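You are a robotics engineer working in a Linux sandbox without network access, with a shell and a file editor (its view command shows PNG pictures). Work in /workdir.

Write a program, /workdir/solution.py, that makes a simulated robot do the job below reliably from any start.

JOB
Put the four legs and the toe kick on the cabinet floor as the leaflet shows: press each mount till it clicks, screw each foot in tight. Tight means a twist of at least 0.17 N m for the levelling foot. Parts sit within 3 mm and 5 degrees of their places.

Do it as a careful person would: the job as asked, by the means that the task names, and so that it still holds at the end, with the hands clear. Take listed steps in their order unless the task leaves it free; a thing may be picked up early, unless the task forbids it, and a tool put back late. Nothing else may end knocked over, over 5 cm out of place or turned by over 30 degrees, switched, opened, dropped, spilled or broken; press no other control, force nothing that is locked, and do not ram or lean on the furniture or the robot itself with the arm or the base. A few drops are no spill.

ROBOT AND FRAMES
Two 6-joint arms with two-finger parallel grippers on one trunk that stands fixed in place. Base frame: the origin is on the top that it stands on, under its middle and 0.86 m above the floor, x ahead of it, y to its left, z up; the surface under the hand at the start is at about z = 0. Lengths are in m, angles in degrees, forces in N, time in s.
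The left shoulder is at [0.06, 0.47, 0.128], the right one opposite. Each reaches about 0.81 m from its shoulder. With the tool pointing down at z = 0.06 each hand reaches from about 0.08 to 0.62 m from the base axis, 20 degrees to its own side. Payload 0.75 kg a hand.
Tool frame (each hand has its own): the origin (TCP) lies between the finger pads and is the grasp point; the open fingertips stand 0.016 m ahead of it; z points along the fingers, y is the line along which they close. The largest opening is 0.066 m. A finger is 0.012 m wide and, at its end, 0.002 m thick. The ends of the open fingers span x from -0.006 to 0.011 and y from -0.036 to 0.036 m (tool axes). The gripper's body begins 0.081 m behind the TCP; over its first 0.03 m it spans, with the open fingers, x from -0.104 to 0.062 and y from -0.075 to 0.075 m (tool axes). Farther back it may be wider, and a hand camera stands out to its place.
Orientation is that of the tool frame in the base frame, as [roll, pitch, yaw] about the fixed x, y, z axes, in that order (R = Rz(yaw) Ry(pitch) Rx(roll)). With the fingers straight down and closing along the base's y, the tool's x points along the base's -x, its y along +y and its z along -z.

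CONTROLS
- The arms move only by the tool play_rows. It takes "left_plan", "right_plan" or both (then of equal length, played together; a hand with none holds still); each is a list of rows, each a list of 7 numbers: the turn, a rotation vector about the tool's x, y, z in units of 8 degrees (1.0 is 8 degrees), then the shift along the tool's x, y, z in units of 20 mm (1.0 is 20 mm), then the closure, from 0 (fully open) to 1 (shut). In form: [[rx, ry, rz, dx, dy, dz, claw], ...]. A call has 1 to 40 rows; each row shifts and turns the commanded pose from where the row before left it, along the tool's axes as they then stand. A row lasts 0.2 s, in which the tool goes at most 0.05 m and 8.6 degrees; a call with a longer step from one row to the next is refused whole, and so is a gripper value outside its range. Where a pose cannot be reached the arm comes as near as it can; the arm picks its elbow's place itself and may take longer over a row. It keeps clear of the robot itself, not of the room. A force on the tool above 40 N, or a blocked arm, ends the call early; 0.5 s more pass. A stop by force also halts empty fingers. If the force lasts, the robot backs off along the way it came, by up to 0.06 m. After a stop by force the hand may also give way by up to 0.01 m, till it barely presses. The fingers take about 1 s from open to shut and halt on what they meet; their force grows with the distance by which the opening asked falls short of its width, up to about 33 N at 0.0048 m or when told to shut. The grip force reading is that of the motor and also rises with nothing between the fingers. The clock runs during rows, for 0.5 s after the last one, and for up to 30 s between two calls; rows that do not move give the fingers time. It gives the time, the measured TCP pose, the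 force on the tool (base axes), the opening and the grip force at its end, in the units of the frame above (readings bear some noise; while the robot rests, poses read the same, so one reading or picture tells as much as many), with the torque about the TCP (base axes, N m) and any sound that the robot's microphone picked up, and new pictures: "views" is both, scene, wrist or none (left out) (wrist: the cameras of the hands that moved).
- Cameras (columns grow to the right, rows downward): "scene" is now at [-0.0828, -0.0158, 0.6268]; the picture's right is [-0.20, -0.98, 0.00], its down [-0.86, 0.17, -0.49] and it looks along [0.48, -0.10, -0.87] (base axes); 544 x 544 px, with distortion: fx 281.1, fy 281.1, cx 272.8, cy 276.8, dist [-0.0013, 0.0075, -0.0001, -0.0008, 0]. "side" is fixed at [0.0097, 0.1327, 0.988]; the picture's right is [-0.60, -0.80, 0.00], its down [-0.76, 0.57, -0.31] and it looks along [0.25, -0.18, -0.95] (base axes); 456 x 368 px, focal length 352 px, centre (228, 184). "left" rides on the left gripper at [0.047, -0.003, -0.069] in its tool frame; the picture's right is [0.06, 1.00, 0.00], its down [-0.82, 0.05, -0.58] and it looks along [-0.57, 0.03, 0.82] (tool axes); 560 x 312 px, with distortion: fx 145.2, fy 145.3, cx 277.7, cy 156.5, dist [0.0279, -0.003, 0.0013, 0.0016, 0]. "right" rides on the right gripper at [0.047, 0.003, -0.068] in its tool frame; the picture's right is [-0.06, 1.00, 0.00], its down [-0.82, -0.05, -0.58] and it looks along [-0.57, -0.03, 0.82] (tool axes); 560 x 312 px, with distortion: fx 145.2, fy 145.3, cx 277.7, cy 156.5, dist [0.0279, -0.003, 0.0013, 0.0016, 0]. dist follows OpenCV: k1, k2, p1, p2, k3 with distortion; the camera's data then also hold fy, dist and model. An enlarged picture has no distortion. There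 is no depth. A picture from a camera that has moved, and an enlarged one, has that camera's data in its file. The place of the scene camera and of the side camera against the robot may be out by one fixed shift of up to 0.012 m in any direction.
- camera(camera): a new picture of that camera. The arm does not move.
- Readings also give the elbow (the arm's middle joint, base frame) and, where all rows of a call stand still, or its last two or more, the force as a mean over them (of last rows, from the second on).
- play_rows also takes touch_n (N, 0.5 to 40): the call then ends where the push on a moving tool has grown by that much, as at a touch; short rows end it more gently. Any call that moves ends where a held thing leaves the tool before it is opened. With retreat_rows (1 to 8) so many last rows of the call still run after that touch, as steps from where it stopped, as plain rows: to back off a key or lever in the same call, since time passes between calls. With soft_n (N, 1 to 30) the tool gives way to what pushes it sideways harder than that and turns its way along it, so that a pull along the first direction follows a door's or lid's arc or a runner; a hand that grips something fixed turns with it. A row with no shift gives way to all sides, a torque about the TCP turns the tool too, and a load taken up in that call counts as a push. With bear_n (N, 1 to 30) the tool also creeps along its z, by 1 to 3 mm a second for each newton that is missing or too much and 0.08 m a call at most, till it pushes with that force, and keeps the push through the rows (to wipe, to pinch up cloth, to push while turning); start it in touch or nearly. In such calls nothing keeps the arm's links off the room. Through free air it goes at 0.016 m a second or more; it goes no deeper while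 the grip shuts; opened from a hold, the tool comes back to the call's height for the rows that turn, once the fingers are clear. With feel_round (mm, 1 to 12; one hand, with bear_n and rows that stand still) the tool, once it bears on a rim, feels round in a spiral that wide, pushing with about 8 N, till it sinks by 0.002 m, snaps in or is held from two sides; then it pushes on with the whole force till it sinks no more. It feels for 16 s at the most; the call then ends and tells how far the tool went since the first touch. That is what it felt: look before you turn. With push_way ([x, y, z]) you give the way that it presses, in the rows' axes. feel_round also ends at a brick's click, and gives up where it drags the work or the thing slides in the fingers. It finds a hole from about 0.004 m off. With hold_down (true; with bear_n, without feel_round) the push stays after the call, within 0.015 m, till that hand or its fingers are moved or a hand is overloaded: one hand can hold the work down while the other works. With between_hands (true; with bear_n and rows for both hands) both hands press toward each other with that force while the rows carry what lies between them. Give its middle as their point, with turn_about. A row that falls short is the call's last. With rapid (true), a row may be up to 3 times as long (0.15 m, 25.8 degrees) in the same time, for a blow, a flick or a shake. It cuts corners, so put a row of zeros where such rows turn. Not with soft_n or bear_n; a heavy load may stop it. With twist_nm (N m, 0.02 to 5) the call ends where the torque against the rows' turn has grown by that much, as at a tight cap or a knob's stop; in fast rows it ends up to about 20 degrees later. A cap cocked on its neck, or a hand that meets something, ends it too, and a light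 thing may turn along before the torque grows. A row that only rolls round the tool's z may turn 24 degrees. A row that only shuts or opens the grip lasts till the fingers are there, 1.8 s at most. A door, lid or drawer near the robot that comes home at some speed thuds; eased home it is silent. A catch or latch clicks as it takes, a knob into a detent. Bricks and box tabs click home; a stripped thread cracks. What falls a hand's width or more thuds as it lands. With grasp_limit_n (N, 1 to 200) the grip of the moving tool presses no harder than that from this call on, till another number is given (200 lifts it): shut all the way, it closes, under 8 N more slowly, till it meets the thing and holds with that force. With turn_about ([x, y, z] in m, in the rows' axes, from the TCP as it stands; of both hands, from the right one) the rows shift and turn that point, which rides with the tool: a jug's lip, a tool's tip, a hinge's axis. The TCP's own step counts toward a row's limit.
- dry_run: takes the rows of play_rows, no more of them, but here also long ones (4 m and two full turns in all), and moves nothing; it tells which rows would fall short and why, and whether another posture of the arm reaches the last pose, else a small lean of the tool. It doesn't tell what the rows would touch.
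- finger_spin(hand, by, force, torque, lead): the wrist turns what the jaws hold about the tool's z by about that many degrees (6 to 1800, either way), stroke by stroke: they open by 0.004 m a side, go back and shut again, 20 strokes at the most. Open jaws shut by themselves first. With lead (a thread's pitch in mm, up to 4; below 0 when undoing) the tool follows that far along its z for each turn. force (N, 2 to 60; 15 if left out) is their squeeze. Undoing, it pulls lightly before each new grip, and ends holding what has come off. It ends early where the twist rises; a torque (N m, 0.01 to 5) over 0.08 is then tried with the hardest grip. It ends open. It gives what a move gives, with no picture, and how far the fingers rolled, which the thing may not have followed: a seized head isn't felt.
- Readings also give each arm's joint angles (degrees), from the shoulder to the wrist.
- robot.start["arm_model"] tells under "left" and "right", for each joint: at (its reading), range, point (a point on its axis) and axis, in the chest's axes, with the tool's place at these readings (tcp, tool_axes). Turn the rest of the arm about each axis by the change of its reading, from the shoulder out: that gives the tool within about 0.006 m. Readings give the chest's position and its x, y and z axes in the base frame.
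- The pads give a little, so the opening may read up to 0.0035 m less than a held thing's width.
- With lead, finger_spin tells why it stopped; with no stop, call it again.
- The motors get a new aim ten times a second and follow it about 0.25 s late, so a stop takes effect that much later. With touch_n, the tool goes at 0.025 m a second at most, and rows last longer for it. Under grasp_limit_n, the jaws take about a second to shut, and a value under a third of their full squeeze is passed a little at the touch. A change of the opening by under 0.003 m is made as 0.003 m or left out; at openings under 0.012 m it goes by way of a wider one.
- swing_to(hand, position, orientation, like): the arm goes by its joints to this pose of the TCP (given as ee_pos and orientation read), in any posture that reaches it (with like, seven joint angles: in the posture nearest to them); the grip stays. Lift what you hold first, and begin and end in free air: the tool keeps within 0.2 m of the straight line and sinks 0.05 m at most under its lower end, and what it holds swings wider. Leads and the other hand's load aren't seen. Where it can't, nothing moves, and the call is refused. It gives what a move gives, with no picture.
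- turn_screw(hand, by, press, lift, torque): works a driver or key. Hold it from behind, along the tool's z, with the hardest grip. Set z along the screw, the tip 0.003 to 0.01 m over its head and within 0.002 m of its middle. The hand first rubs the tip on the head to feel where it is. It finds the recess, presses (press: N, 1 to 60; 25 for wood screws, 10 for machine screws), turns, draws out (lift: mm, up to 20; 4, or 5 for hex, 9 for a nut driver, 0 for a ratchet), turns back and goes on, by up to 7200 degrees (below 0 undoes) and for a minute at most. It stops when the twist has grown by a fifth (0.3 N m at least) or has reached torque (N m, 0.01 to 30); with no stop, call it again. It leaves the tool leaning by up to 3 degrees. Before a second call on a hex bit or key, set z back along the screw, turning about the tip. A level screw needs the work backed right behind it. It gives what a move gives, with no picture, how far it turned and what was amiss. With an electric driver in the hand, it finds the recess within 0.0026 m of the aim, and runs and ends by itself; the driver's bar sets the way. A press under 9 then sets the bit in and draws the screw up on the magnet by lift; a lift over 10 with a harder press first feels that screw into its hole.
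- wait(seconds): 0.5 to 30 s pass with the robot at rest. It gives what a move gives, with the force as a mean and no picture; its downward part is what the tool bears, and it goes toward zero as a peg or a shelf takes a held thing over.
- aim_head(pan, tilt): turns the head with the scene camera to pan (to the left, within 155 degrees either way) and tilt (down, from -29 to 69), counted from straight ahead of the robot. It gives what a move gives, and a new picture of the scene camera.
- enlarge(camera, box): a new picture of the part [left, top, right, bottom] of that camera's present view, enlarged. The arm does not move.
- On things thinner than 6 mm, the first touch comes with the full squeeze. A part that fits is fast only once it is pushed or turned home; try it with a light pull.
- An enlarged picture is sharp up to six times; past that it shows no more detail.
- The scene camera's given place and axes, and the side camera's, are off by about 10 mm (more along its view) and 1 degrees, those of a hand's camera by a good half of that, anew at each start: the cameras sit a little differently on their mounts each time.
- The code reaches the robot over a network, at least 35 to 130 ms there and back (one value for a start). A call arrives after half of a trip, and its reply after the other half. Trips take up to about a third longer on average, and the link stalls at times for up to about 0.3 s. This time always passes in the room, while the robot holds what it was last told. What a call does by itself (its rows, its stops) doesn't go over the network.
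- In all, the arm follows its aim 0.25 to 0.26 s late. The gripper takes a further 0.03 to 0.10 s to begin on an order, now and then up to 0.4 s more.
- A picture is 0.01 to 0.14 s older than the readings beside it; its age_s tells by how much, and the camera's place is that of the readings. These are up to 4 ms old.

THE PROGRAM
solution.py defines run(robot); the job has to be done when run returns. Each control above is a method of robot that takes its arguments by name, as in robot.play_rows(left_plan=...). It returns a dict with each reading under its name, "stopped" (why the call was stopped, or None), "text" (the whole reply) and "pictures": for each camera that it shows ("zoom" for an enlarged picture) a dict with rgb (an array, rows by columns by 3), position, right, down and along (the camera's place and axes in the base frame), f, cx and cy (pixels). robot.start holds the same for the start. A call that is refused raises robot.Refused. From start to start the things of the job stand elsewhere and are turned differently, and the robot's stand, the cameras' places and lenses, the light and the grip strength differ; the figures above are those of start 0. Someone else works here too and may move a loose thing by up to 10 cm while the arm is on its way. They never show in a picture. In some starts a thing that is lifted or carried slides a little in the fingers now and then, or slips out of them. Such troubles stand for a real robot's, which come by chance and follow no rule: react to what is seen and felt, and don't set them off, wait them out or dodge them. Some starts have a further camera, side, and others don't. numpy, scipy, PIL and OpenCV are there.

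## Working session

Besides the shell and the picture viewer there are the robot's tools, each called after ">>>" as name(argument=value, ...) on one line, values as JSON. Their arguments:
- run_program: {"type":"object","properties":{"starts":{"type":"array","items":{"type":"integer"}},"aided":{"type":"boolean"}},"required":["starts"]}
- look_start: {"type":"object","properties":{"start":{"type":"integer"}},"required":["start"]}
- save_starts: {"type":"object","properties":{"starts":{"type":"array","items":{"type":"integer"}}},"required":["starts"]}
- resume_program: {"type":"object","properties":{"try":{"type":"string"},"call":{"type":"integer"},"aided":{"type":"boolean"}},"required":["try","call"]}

Start 0 reads:
time: 0.0
left_ee_pos: [0.2878, 0.0157, 0.2242]
left_orientation: [178.7, -0.7, 179.6]
left_ft_force: [0.6, -0.1, -0.1]
left_wrist_torque: [0.01, 0.03, 0.0]
left_finger_gap: 0.0661
left_grasp_force: 0.0
left_joint angles: [63.4, 36.8, 0.0, 35.4, 0.0, 109.2, 62.9]
left_elbow: [0.162, 0.2668, 0.332]
right_ee_pos: [0.3094, -0.2822, 0.3223]
right_orientation: [-179.2, -0.8, -179.8]
right_ft_force: [-0.1, -0.2, 0.7]
right_wrist_torque: [-0.04, 0.03, 0.03]
right_finger_gap: 0.0661
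right_grasp_force: 0.0
right_joint angles: [37.1, -5.7, 0.0, 78.3, -0.1, 108.5, 36.8]
right_elbow: [0.0843, -0.4521, 0.432]
chest position: [0.0, -0.0001, 0.1281]
chest axes: [[1.0, 0.0004, 0.0], [-0.0004, 1.0, 0.0], [0.0, 0.0, 1.0]]
head pan, tilt: [-11.5, 60.9]
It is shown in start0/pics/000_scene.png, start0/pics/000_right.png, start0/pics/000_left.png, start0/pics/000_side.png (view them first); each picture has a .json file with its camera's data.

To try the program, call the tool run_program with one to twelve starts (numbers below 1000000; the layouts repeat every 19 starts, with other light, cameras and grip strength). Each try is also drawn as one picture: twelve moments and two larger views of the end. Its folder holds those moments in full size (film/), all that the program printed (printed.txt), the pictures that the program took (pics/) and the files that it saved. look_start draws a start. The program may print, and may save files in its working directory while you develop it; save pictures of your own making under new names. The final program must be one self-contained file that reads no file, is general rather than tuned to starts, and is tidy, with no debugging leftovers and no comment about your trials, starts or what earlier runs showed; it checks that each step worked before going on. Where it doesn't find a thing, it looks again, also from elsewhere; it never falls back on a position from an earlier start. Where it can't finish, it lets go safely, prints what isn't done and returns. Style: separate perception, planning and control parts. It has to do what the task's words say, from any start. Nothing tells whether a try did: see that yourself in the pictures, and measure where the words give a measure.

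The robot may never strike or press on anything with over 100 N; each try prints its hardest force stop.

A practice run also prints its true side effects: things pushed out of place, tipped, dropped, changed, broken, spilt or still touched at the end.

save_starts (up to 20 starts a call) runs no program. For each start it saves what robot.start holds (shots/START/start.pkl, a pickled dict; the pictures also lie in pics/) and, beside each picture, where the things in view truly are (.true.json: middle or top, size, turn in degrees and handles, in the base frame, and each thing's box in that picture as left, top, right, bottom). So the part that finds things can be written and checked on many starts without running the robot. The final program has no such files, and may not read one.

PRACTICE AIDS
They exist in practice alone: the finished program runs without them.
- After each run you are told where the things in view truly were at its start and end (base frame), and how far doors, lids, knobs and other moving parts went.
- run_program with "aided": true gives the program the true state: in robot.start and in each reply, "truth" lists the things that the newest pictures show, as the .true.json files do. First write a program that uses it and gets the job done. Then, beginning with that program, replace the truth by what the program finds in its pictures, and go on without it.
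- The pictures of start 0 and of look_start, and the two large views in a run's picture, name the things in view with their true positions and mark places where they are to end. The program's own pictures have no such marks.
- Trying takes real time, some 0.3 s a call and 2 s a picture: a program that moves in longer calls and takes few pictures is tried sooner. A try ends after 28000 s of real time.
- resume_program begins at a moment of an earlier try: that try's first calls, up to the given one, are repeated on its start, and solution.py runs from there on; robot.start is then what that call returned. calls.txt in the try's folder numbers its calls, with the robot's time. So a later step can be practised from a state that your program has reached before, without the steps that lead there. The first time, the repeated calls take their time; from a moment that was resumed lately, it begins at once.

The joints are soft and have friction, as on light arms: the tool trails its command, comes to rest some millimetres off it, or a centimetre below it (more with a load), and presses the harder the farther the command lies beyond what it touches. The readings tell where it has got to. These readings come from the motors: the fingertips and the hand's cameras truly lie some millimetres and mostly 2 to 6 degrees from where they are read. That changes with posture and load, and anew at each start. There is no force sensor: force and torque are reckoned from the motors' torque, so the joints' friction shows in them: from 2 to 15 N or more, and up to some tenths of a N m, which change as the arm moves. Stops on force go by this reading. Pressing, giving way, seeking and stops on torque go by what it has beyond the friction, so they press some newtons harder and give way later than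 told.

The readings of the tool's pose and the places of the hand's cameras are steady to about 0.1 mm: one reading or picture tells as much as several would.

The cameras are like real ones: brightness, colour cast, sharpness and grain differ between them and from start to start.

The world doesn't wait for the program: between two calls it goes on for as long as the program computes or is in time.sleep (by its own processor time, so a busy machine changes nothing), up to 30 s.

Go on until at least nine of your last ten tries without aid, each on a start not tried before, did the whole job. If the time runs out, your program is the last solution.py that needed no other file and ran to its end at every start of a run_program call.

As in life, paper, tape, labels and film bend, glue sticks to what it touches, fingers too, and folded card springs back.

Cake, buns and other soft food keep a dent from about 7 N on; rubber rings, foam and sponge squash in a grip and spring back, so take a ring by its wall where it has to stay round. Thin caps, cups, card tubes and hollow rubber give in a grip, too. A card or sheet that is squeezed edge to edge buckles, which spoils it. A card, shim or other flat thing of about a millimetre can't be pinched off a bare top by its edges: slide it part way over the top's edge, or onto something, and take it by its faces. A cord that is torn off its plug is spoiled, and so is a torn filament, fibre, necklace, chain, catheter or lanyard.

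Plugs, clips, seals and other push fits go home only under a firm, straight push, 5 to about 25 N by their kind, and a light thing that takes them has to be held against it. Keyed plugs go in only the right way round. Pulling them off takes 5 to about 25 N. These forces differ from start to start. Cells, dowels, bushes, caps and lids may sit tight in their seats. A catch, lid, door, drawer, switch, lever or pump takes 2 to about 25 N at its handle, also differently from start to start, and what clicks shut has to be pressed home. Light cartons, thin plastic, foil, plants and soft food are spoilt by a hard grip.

```bash
cd /workdir; ls -laR . | head -50; cat start0/pics/*.json; nproc; free -g; python3 -c "import numpy, scipy, cv2, PIL; print(numpy.__version__, scipy.__version__, cv2.__version__, PIL.__version__)"; python3 --version
```

```text
.:
total 16
drwxr-xr-x  4 agent agent 4096 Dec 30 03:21 .
drwxr-xr-x 22 root  root  4096 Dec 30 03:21 ..
drwxr-xr-x  2 agent agent 4096 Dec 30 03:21 pics
drwxr-xr-x  3 agent agent 4096 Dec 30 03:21 start0

./pics:
total 8
drwxr-xr-x 2 agent agent 4096 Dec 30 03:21 .
drwxr-xr-x 4 agent agent 4096 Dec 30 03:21 ..

./start0:
total 12
drwxr-xr-x 3 agent agent 4096 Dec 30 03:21 .
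drwxr-xr-x 4 agent agent 4096 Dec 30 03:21 ..
drwxr-xr-x 2 agent agent 4096 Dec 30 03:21 pics

./start0/pics:
total 1256
drwxr-xr-x 2 agent agent   4096 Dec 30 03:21 .
drwxr-xr-x 3 agent agent   4096 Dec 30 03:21 ..
-rw-r--r-- 1 agent agent    273 Jan  1  1970 000_left.json
-rw-r--r-- 1 agent agent 230183 Jan  1  1970 000_left.png
-rw-r--r-- 1 agent agent    276 Jan  1  1970 000_right.json
-rw-r--r-- 1 agent agent 297829 Jan  1  1970 000_right.png
-rw-r--r-- 1 agent agent    280 Jan  1  1970 000_scene.json
-rw-r--r-- 1 agent agent 420642 Jan  1  1970 000_scene.png
-rw-r--r-- 1 agent agent    198 Jan  1  1970 000_side.json
-rw-r--r-- 1 agent agent 304275 Jan  1  1970 000_side.png
{"position": [0.242, 0.012, 0.2936], "right": [-0.0525, 0.9984, 0.0243], "down": [0.8241, 0.0295, 0.5657], "along": [0.5641, 0.0498, -0.8242], "f": 145.2, "cx": 277.7, "cy": 156.5, "fy": 145.3, "dist": [0.0279, -0.003, 0.0013, 0.0016, 0], "model": "radial", "age_s": 0.024}{"position": [0.2626, -0.2772, 0.3918], "right": [0.056, 0.9983, -0.013], "down": [0.8254, -0.0389, 0.5632], "along": [0.5618, -0.0423, -0.8262], "f": 145.2, "cx": 277.7, "cy": 156.5, "fy": 145.3, "dist": [0.0279, -0.003, 0.0013, 0.0016, 0], "model": "radial", "age_s": 0.046}{"position": [-0.0828, -0.0158, 0.6268], "right": [-0.1998, -0.9798, 0.0], "down": [-0.856, 0.1745, -0.4866], "along": [0.4768, -0.0972, -0.8736], "f": 281.1, "cx": 272.8, "cy": 276.8, "fy": 281.1, "dist": [-0.0013, 0.0075, -0.0001, -0.0008, 0], "model": "radial", "age_s": 0.026}{"position": [0.0097, 0.1327, 0.988], "right": [-0.5953, -0.8035, 0.0], "down": [-0.7649, 0.5666, -0.3064], "along": [0.2462, -0.1824, -0.9519], "f": 352.0, "cx": 228.0, "cy": 184.0, "age_s": 0.062}2
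               total        used        free      shared  buff/cache   available
Mem:               3           0           3           0           0           3
Swap:              0           0           0
2.3.5 1.16.1 4.12.0 12.3.0
Python 3.13.15
```

View /workdir/start0/pics/000_scene.png

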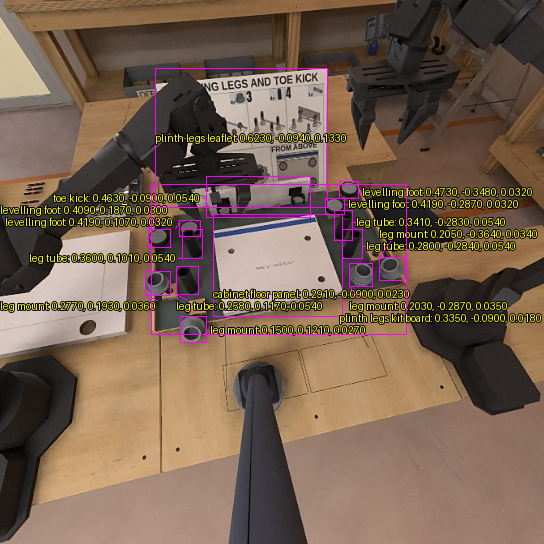

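View /workdir/start0/pics/000_right.png

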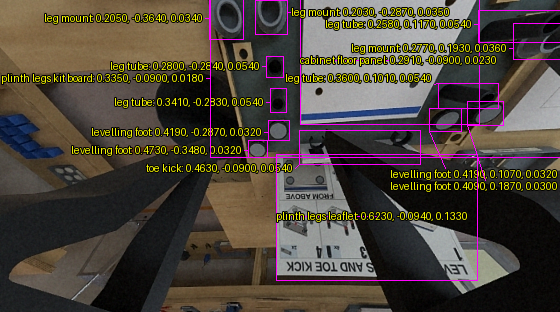

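View /workdir/start0/pics/000_left.png

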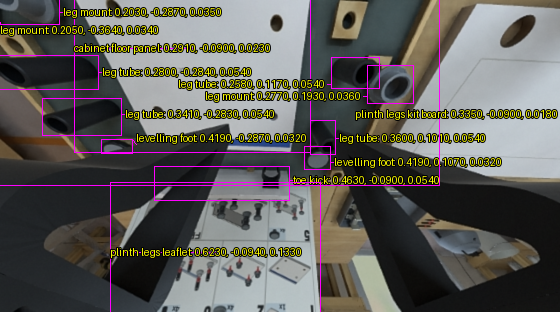

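View /workdir/start0/pics/000_side.png

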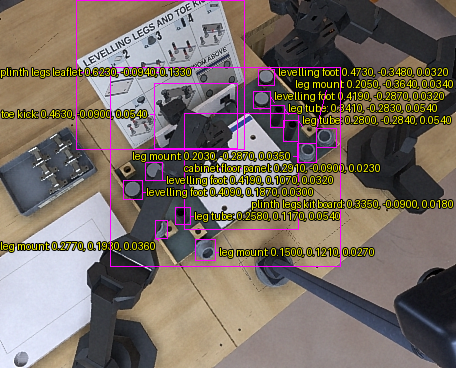

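>>> save_starts(starts=[0,1,2,3,4,5,6,7,8,9,10,11,12,13,14,15,16,17,18])

```text
shots/0: start.pkl, pics/000_scene.true.json, pics/000_right.true.json, pics/000_left.true.json, pics/000_side.true.json
shots/1: start.pkl, pics/000_scene.true.json, pics/000_right.true.json, pics/000_left.true.json, pics/000_side.true.json
shots/2: start.pkl, pics/000_scene.true.json, pics/000_right.true.json, pics/000_left.true.json, pics/000_side.true.json
shots/3: start.pkl, pics/000_scene.true.json, pics/000_right.true.json, pics/000_left.true.json, pics/000_side.true.json
shots/4: start.pkl, pics/000_scene.true.json, pics/000_right.true.json, pics/000_left.true.json, pics/000_side.true.json
shots/5: start.pkl, pics/000_scene.true.json, pics/000_right.true.json, pics/000_left.true.json, pics/000_side.true.json
shots/6: start.pkl, pics/000_scene.true.json, pics/000_right.true.json, pics/000_left.true.json, pics/000_side.true.json
shots/7: start.pkl, pics/000_scene.true.json, pics/000_right.true.json, pics/000_left.true.json, pics/000_side.true.json
shots/8: start.pkl, pics/000_scene.true.json, pics/000_right.true.json, pics/000_left.true.json, pics/000_side.true.json
shots/9: start.pkl, pics/000_scene.true.json, pics/000_right.true.json, pics/000_left.true.json, pics/000_side.true.json
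shots/10: start.pkl, pics/000_scene.true.json, pics/000_right.true.json, pics/000_left.true.json, pics/000_side.true.json
shots/11: start.pkl, pics/000_scene.true.json, pics/000_right.true.json, pics/000_left.true.json, pics/000_side.true.json
shots/12: start.pkl, pics/000_scene.true.json, pics/000_right.true.json, pics/000_left.true.json, pics/000_side.true.json
shots/13: start.pkl, pics/000_scene.true.json, pics/000_right.true.json, pics/000_left.true.json, pics/000_side.true.json
shots/14: start.pkl, pics/000_scene.true.json, pics/000_right.true.json, pics/000_left.true.json, pics/000_side.true.json
shots/15: start.pkl, pics/000_scene.true.json, pics/000_right.true.json, pics/000_left.true.json, pics/000_side.true.json
shots/16: start.pkl, pics/000_scene.true.json, pics/000_right.true.json, pics/000_left.true.json, pics/000_side.true.json
shots/17: start.pkl, pics/000_scene.true.json, pics/000_right.true.json, pics/000_left.true.json, pics/000_side.true.json
shots/18: start.pkl, pics/000_scene.true.json, pics/000_right.true.json, pics/000_left.true.json, pics/000_side.true.json
```

>>> look_start(start=1)

```text
time: 0.0
left_ee_pos: [0.3331, 0.1173, 0.2614]
left_orientation: [179.2, -0.9, 179.6]
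left_ft_force: [-0.1, -0.3, 0.9]
left_wrist_torque: [-0.01, 0.01, 0.02]
left_finger_gap: 0.0661
left_grasp_force: 0.1
left_joint angles: [52.1, 20.1, 0.0, 56.0, 0.2, 105.1, 51.8]
left_elbow: [0.158, 0.3441, 0.3891]
right_ee_pos: [0.3212, -0.1443, 0.227]
right_orientation: [-179.0, -0.8, -179.6]
right_ft_force: [0.4, 0.4, 0.2]
right_wrist_torque: [0.02, 0.0, 0.0]
right_finger_gap: 0.0661
right_grasp_force: 0.1
right_joint angles: [51.2, 12.4, 0.0, 74.0, 0.1, 94.9, 50.8]
right_elbow: [0.1369, -0.3742, 0.408]
chest position: [-0.0001, -0.0002, 0.1283]
chest axes: [[1.0, 0.0, 0.0], [0.0, 1.0, 0.0], [0.0, 0.0, 1.0]]
head pan, tilt: [-7.3, 62.6]
pictures: runs/002_start1/pics/000_scene.png, runs/002_start1/pics/000_right.png, runs/002_start1/pics/000_left.png, runs/002_start1/pics/000_side.png
```

```bash
cd /workdir; ls -R shots/0 runs; cat shots/0/pics/000_scene.true.json; python3 -c "
import pickle
d=pickle.load(open('shots/0/start.pkl','rb'))
for k,v in d.items():
    if k=='pictures':
        for c,p in v.items(): print(c,{a:(b.shape if a=='rgb' else b) for a,b in p.items()})
    else: print(k,repr(v))
"
```

```text
runs:
002_start1

runs/002_start1:
pics

runs/002_start1/pics:
000_left.json
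000_left.png
000_right.json
000_right.png
000_scene.json
000_scene.png
000_side.json
000_side.png

shots/0:
pics
start.pkl

shots/0/pics:
000_left.json
000_left.png
000_left.true.json
000_right.json
000_right.png
000_right.true.json
000_scene.json
000_scene.png
000_scene.true.json
000_side.json
000_side.png
000_side.true.json
{"time_s": 0.0, "things": [{"name": "cabinet floor panel", "centre": [0.291, -0.09, 0.023], "size": [0.28, 0.24, 0.018], "yaw": -90.0, "tilt": 0, "foot_top_z": [0.014, 0.032], "box": [213, 214, 342, 316]}, {"name": "leg tube", "centre": [0.36, 0.101, 0.054], "size": [0.03, 0.03, 0.08], "yaw": 120.0, "tilt": 0, "foot_top_z": [0.014, 0.094], "box": [182, 229, 202, 258]}, {"name": "leg tube", "centre": [0.28, -0.284, 0.054], "size": [0.03, 0.03, 0.08], "yaw": -117.0, "tilt": 0, "foot_top_z": [0.014, 0.094], "box": [342, 229, 362, 258]}, {"name": "leg tube", "centre": [0.258, 0.117, 0.054], "size": [0.03, 0.03, 0.08], "yaw": -136.0, "tilt": 0, "foot_top_z": [0.014, 0.094], "box": [176, 266, 198, 294]}, {"name": "leg tube", "centre": [0.341, -0.283, 0.054], "size": [0.03, 0.03, 0.08], "yaw": -33.0, "tilt": 0, "foot_top_z": [0.014, 0.094], "box": [334, 210, 352, 240]}, {"name": "toe kick", "centre": [0.463, -0.09, 0.054], "size": [0.28, 0.057, 0.08], "yaw": -90.0, "tilt": 0, "foot_top_z": [0.014, 0.094], "box": [206, 176, 310, 217]}, {"name": "leg mount", "centre": [0.15, 0.121, 0.027], "size": [0.056, 0.056, 0.039], "yaw": -136.0, "tilt": 50, "foot_top_z": [-0.016, 0.069], "box": [180, 316, 206, 342]}, {"name": "levelling foot", "centre": [0.419, 0.107, 0.032], "size": [0.052, 0.052, 0.032], "yaw": -90.0, "tilt": 0, "foot_top_z": [0.016, 0.048], "box": [179, 220, 200, 236]}, {"name": "leg mount", "centre": [0.203, -0.287, 0.035], "size": [0.056, 0.056, 0.039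], "yaw": -90.0, "tilt": 0, "foot_top_z": [0.015, 0.054], "box": [349, 263, 372, 286]}, {"name": "levelling foot", "centre": [0.419, -0.287, 0.032], "size": [0.052, 0.052, 0.032], "yaw": -90.0, "tilt": 0, "foot_top_z": [0.016, 0.048], "box": [325, 198, 344, 214]}, {"name": "leg mount", "centre": [0.277, 0.193, 0.036], "size": [0.056, 0.056, 0.039], "yaw": -88.0, "tilt": 3, "foot_top_z": [0.015, 0.057], "box": [145, 271, 170, 295]}, {"name": "levelling foot", "centre": [0.409, 0.187, 0.03], "size": [0.052, 0.052, 0.032], "yaw": 35.0, "tilt": 0, "foot_top_z": [0.014, 0.046], "box": [148, 229, 170, 247]}, {"name": "leg mount", "centre": [0.205, -0.364, 0.034], "size": [0.056, 0.056, 0.039], "yaw": 117.0, "tilt": 27, "foot_top_z": [-0.001, 0.069], "box": [379, 257, 404, 280]}, {"name": "levelling foot", "centre": [0.473, -0.348, 0.032], "size": [0.052, 0.052, 0.032], "yaw": -90.0, "tilt": 0, "foot_top_z": [0.016, 0.048], "box": [339, 181, 358, 198]}, {"name": "plinth legs kit board", "centre": [0.335, -0.09, 0.018], "size": [0.6, 0.34, 0.036], "yaw": -90.0, "tilt": 0, "foot_top_z": [0.0, 0.036], "box": [151, 184, 406, 334]}, {"name": "plinth legs leaflet", "centre": [0.623, -0.094, 0.133], "size": [0.42, 0.193, 0.265], "yaw": -92.0, "tilt": 0, "foot_top_z": [0.0, 0.265], "box": [155, 68, 327, 207]}]}stopped None
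text 'time: 0.0\nleft_ee_pos: [0.2878, 0.0157, 0.2242]\nleft_orientation: [178.7, -0.7, 179.6]\nleft_ft_force: [0.6, -0.1, -0.1]\nleft_wrist_torque: [0.01, 0.03, 0.0]\nleft_finger_gap: 0.0661\nleft_grasp_force: 0.0\nleft_joint angles: [63.4, 36.8, 0.0, 35.4, 0.0, 109.2, 62.9]\nleft_elbow: [0.162, 0.2668, 0.332]\nright_ee_pos: [0.3094, -0.2822, 0.3223]\nright_orientation: [-179.2, -0.8, -179.8]\nright_ft_force: [-0.1, -0.2, 0.7]\nright_wrist_torque: [-0.04, 0.03, 0.03]\nright_finger_gap: 0.0661\nright_grasp_force: 0.0\nright_joint angles: [37.1, -5.7, 0.0, 78.3, -0.1, 108.5, 36.8]\nright_elbow: [0.0843, -0.4521, 0.432]\nchest position: [0.0, -0.0001, 0.1281]\nchest axes: [[1.0, 0.0004, 0.0], [-0.0004, 1.0, 0.0], [0.0, 0.0, 1.0]]\nhead pan, tilt: [-11.5, 60.9]'
time 0.0
left_ee_pos [0.2878, 0.0157, 0.2242]
left_orientation [178.7, -0.7, 179.6]
left_ft_force [0.6, -0.1, -0.1]
left_wrist_torque [0.01, 0.03, 0.0]
left_finger_gap 0.0661
left_grasp_force 0.0
left_joint angles [63.4, 36.8, 0.0, 35.4, 0.0, 109.2, 62.9]
left_elbow [0.162, 0.2668, 0.332]
right_ee_pos [0.3094, -0.2822, 0.3223]
right_orientation [-179.2, -0.8, -179.8]
right_ft_force [-0.1, -0.2, 0.7]
right_wrist_torque [-0.04, 0.03, 0.03]
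right_finger_gap 0.0661
right_grasp_force 0.0
right_joint angles [37.1, -5.7, 0.0, 78.3, -0.1, 108.5, 36.8]
right_elbow [0.0843, -0.4521, 0.432]
chest position [0.0, -0.0001, 0.1281]
chest axes [[1.0, 0.0004, 0.0], [-0.0004, 1.0, 0.0], [0.0, 0.0, 1.0]]
head pan, tilt [-11.5, 60.9]
scene {'position': array([-0.0828, -0.0158,  0.6268]), 'right': array([-0.1998, -0.9798,  0.    ]), 'down': array([-0.856 ,  0.1745, -0.4866]), 'along': array([ 0.4768, -0.0972, -0.8736]), 'f': 281.1, 'cx': 272.8, 'cy': 276.8, 'fy': 281.1, 'dist': array([-0.0013,  0.0075, -0.0001, -0.0008,  0.    ]), 'model': 'radial', 'age_s': 0.026, 'rgb': (544, 544, 3)}
right {'position': array([ 0.2626, -0.2772,  0.3918]), 'right': array([ 0.056 ,  0.9983, -0.013 ]), 'down': array([ 0.8254, -0.0389,  0.5632]), 'along': array([ 0.5618, -0.0423, -0.8262]), 'f': 145.2, 'cx': 277.7, 'cy': 156.5, 'fy': 145.3, 'dist': array([ 0.0279, -0.003 ,  0.0013,  0.0016,  0.    ]), 'model': 'radial', 'age_s': 0.046, 'rgb': (312, 560, 3)}
left {'position': array([0.242 , 0.012 , 0.2936]), 'right': array([-0.0525,  0.9984,  0.0243]), 'down': array([0.8241, 0.0295, 0.5657]), 'along': array([ 0.5641,  0.0498, -0.8242]), 'f': 145.2, 'cx': 277.7, 'cy': 156.5, 'fy': 145.3, 'dist': array([ 0.0279, -0.003 ,  0.0013,  0.0016,  0.    ]), 'model': 'radial', 'age_s': 0.024, 'rgb': (312, 560, 3)}
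side {'position': array([0.0097, 0.1327, 0.988 ]), 'right': array([-0.5953, -0.8035,  0.    ]), 'down': array([-0.7649,  0.5666, -0.3064]), 'along': array([ 0.2462, -0.1824, -0.9519]), 'f': 352.0, 'cx': 228.0, 'cy': 184.0, 'age_s': 0.062, 'rgb': (368, 456, 3)}
arm_model {'left': {'at': [63.38, 36.83, 0.0, 35.41, 0.05, 109.22, 62.92], 'range': [[-175.0, 175.0], [-104.0, 70.0], [0.0, 0.0], [2.0, 178.0], [-175.0, 175.0], [-105.0, 126.0], [-175.0, 175.0]], 'point': [[0.06, 0.47, -0.048], [0.06, 0.47, 0.0], [0.06, 0.47, 0.0], [0.1619, 0.2666, 0.2045], [0.2473, 0.0963, 0.2655], [0.2899, 0.0112, 0.296], [0.2887, 0.0136, 0.1913]], 'axis': [[0.0, 0.0, -1.0], [0.894, 0.448, 0.0], [0.0, 0.0, 0.0], [0.894, 0.448, 0.0], [-0.4267, 0.8514, -0.3051], [0.8941, 0.4478, -0.0008], [0.0121, -0.0224, 0.9997]], 'slides': [False, False, False, False, False, False, False], 'tcp': [0.2876, 0.0157, 0.0963], 'tool_axes': [[-0.9999, 0.0074, 0.0115], [0.0076, 0.9997, 0.0223], [-0.0113, 0.0224, -0.9997]]}, 'right': {'at': [37.05, -5.66, 0.0, 78.27, -0.11, 108.51, 36.78], 'range': [[-175.0, 175.0], [-104.0, 70.0], [0.0, 0.0], [2.0, 178.0], [-175.0, 175.0], [-105.0, 126.0], [-175.0, 175.0]], 'point': [[0.06, -0.47, -0.048], [0.06, -0.47, 0.0], [0.06, -0.47, 0.0], [0.0837, -0.4521, 0.3044], [0.236, -0.3371, 0.3642], [0.3122, -0.2796, 0.3941], [0.3107, -0.281, 0.2894]], 'axis': [[0.0, 0.0, 1.0], [-0.6025, 0.7981, 0.0], [0.0, 0.0, 0.0], [-0.6025, 0.7981, 0.0], [0.7616, 0.575, 0.2989], [-0.6021, 0.7984, -0.0018], [-0.0146, -0.0133, -0.9998]], 'slides': [False, False, False, False, False, False, False], 'tcp': [0.3094, -0.2823, 0.1944], 'tool_axes': [[-0.9999, -0.0033, 0.0138], [-0.0035, 0.9999, -0.0132], [-0.0138, -0.0133, -0.9998]]}}
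```

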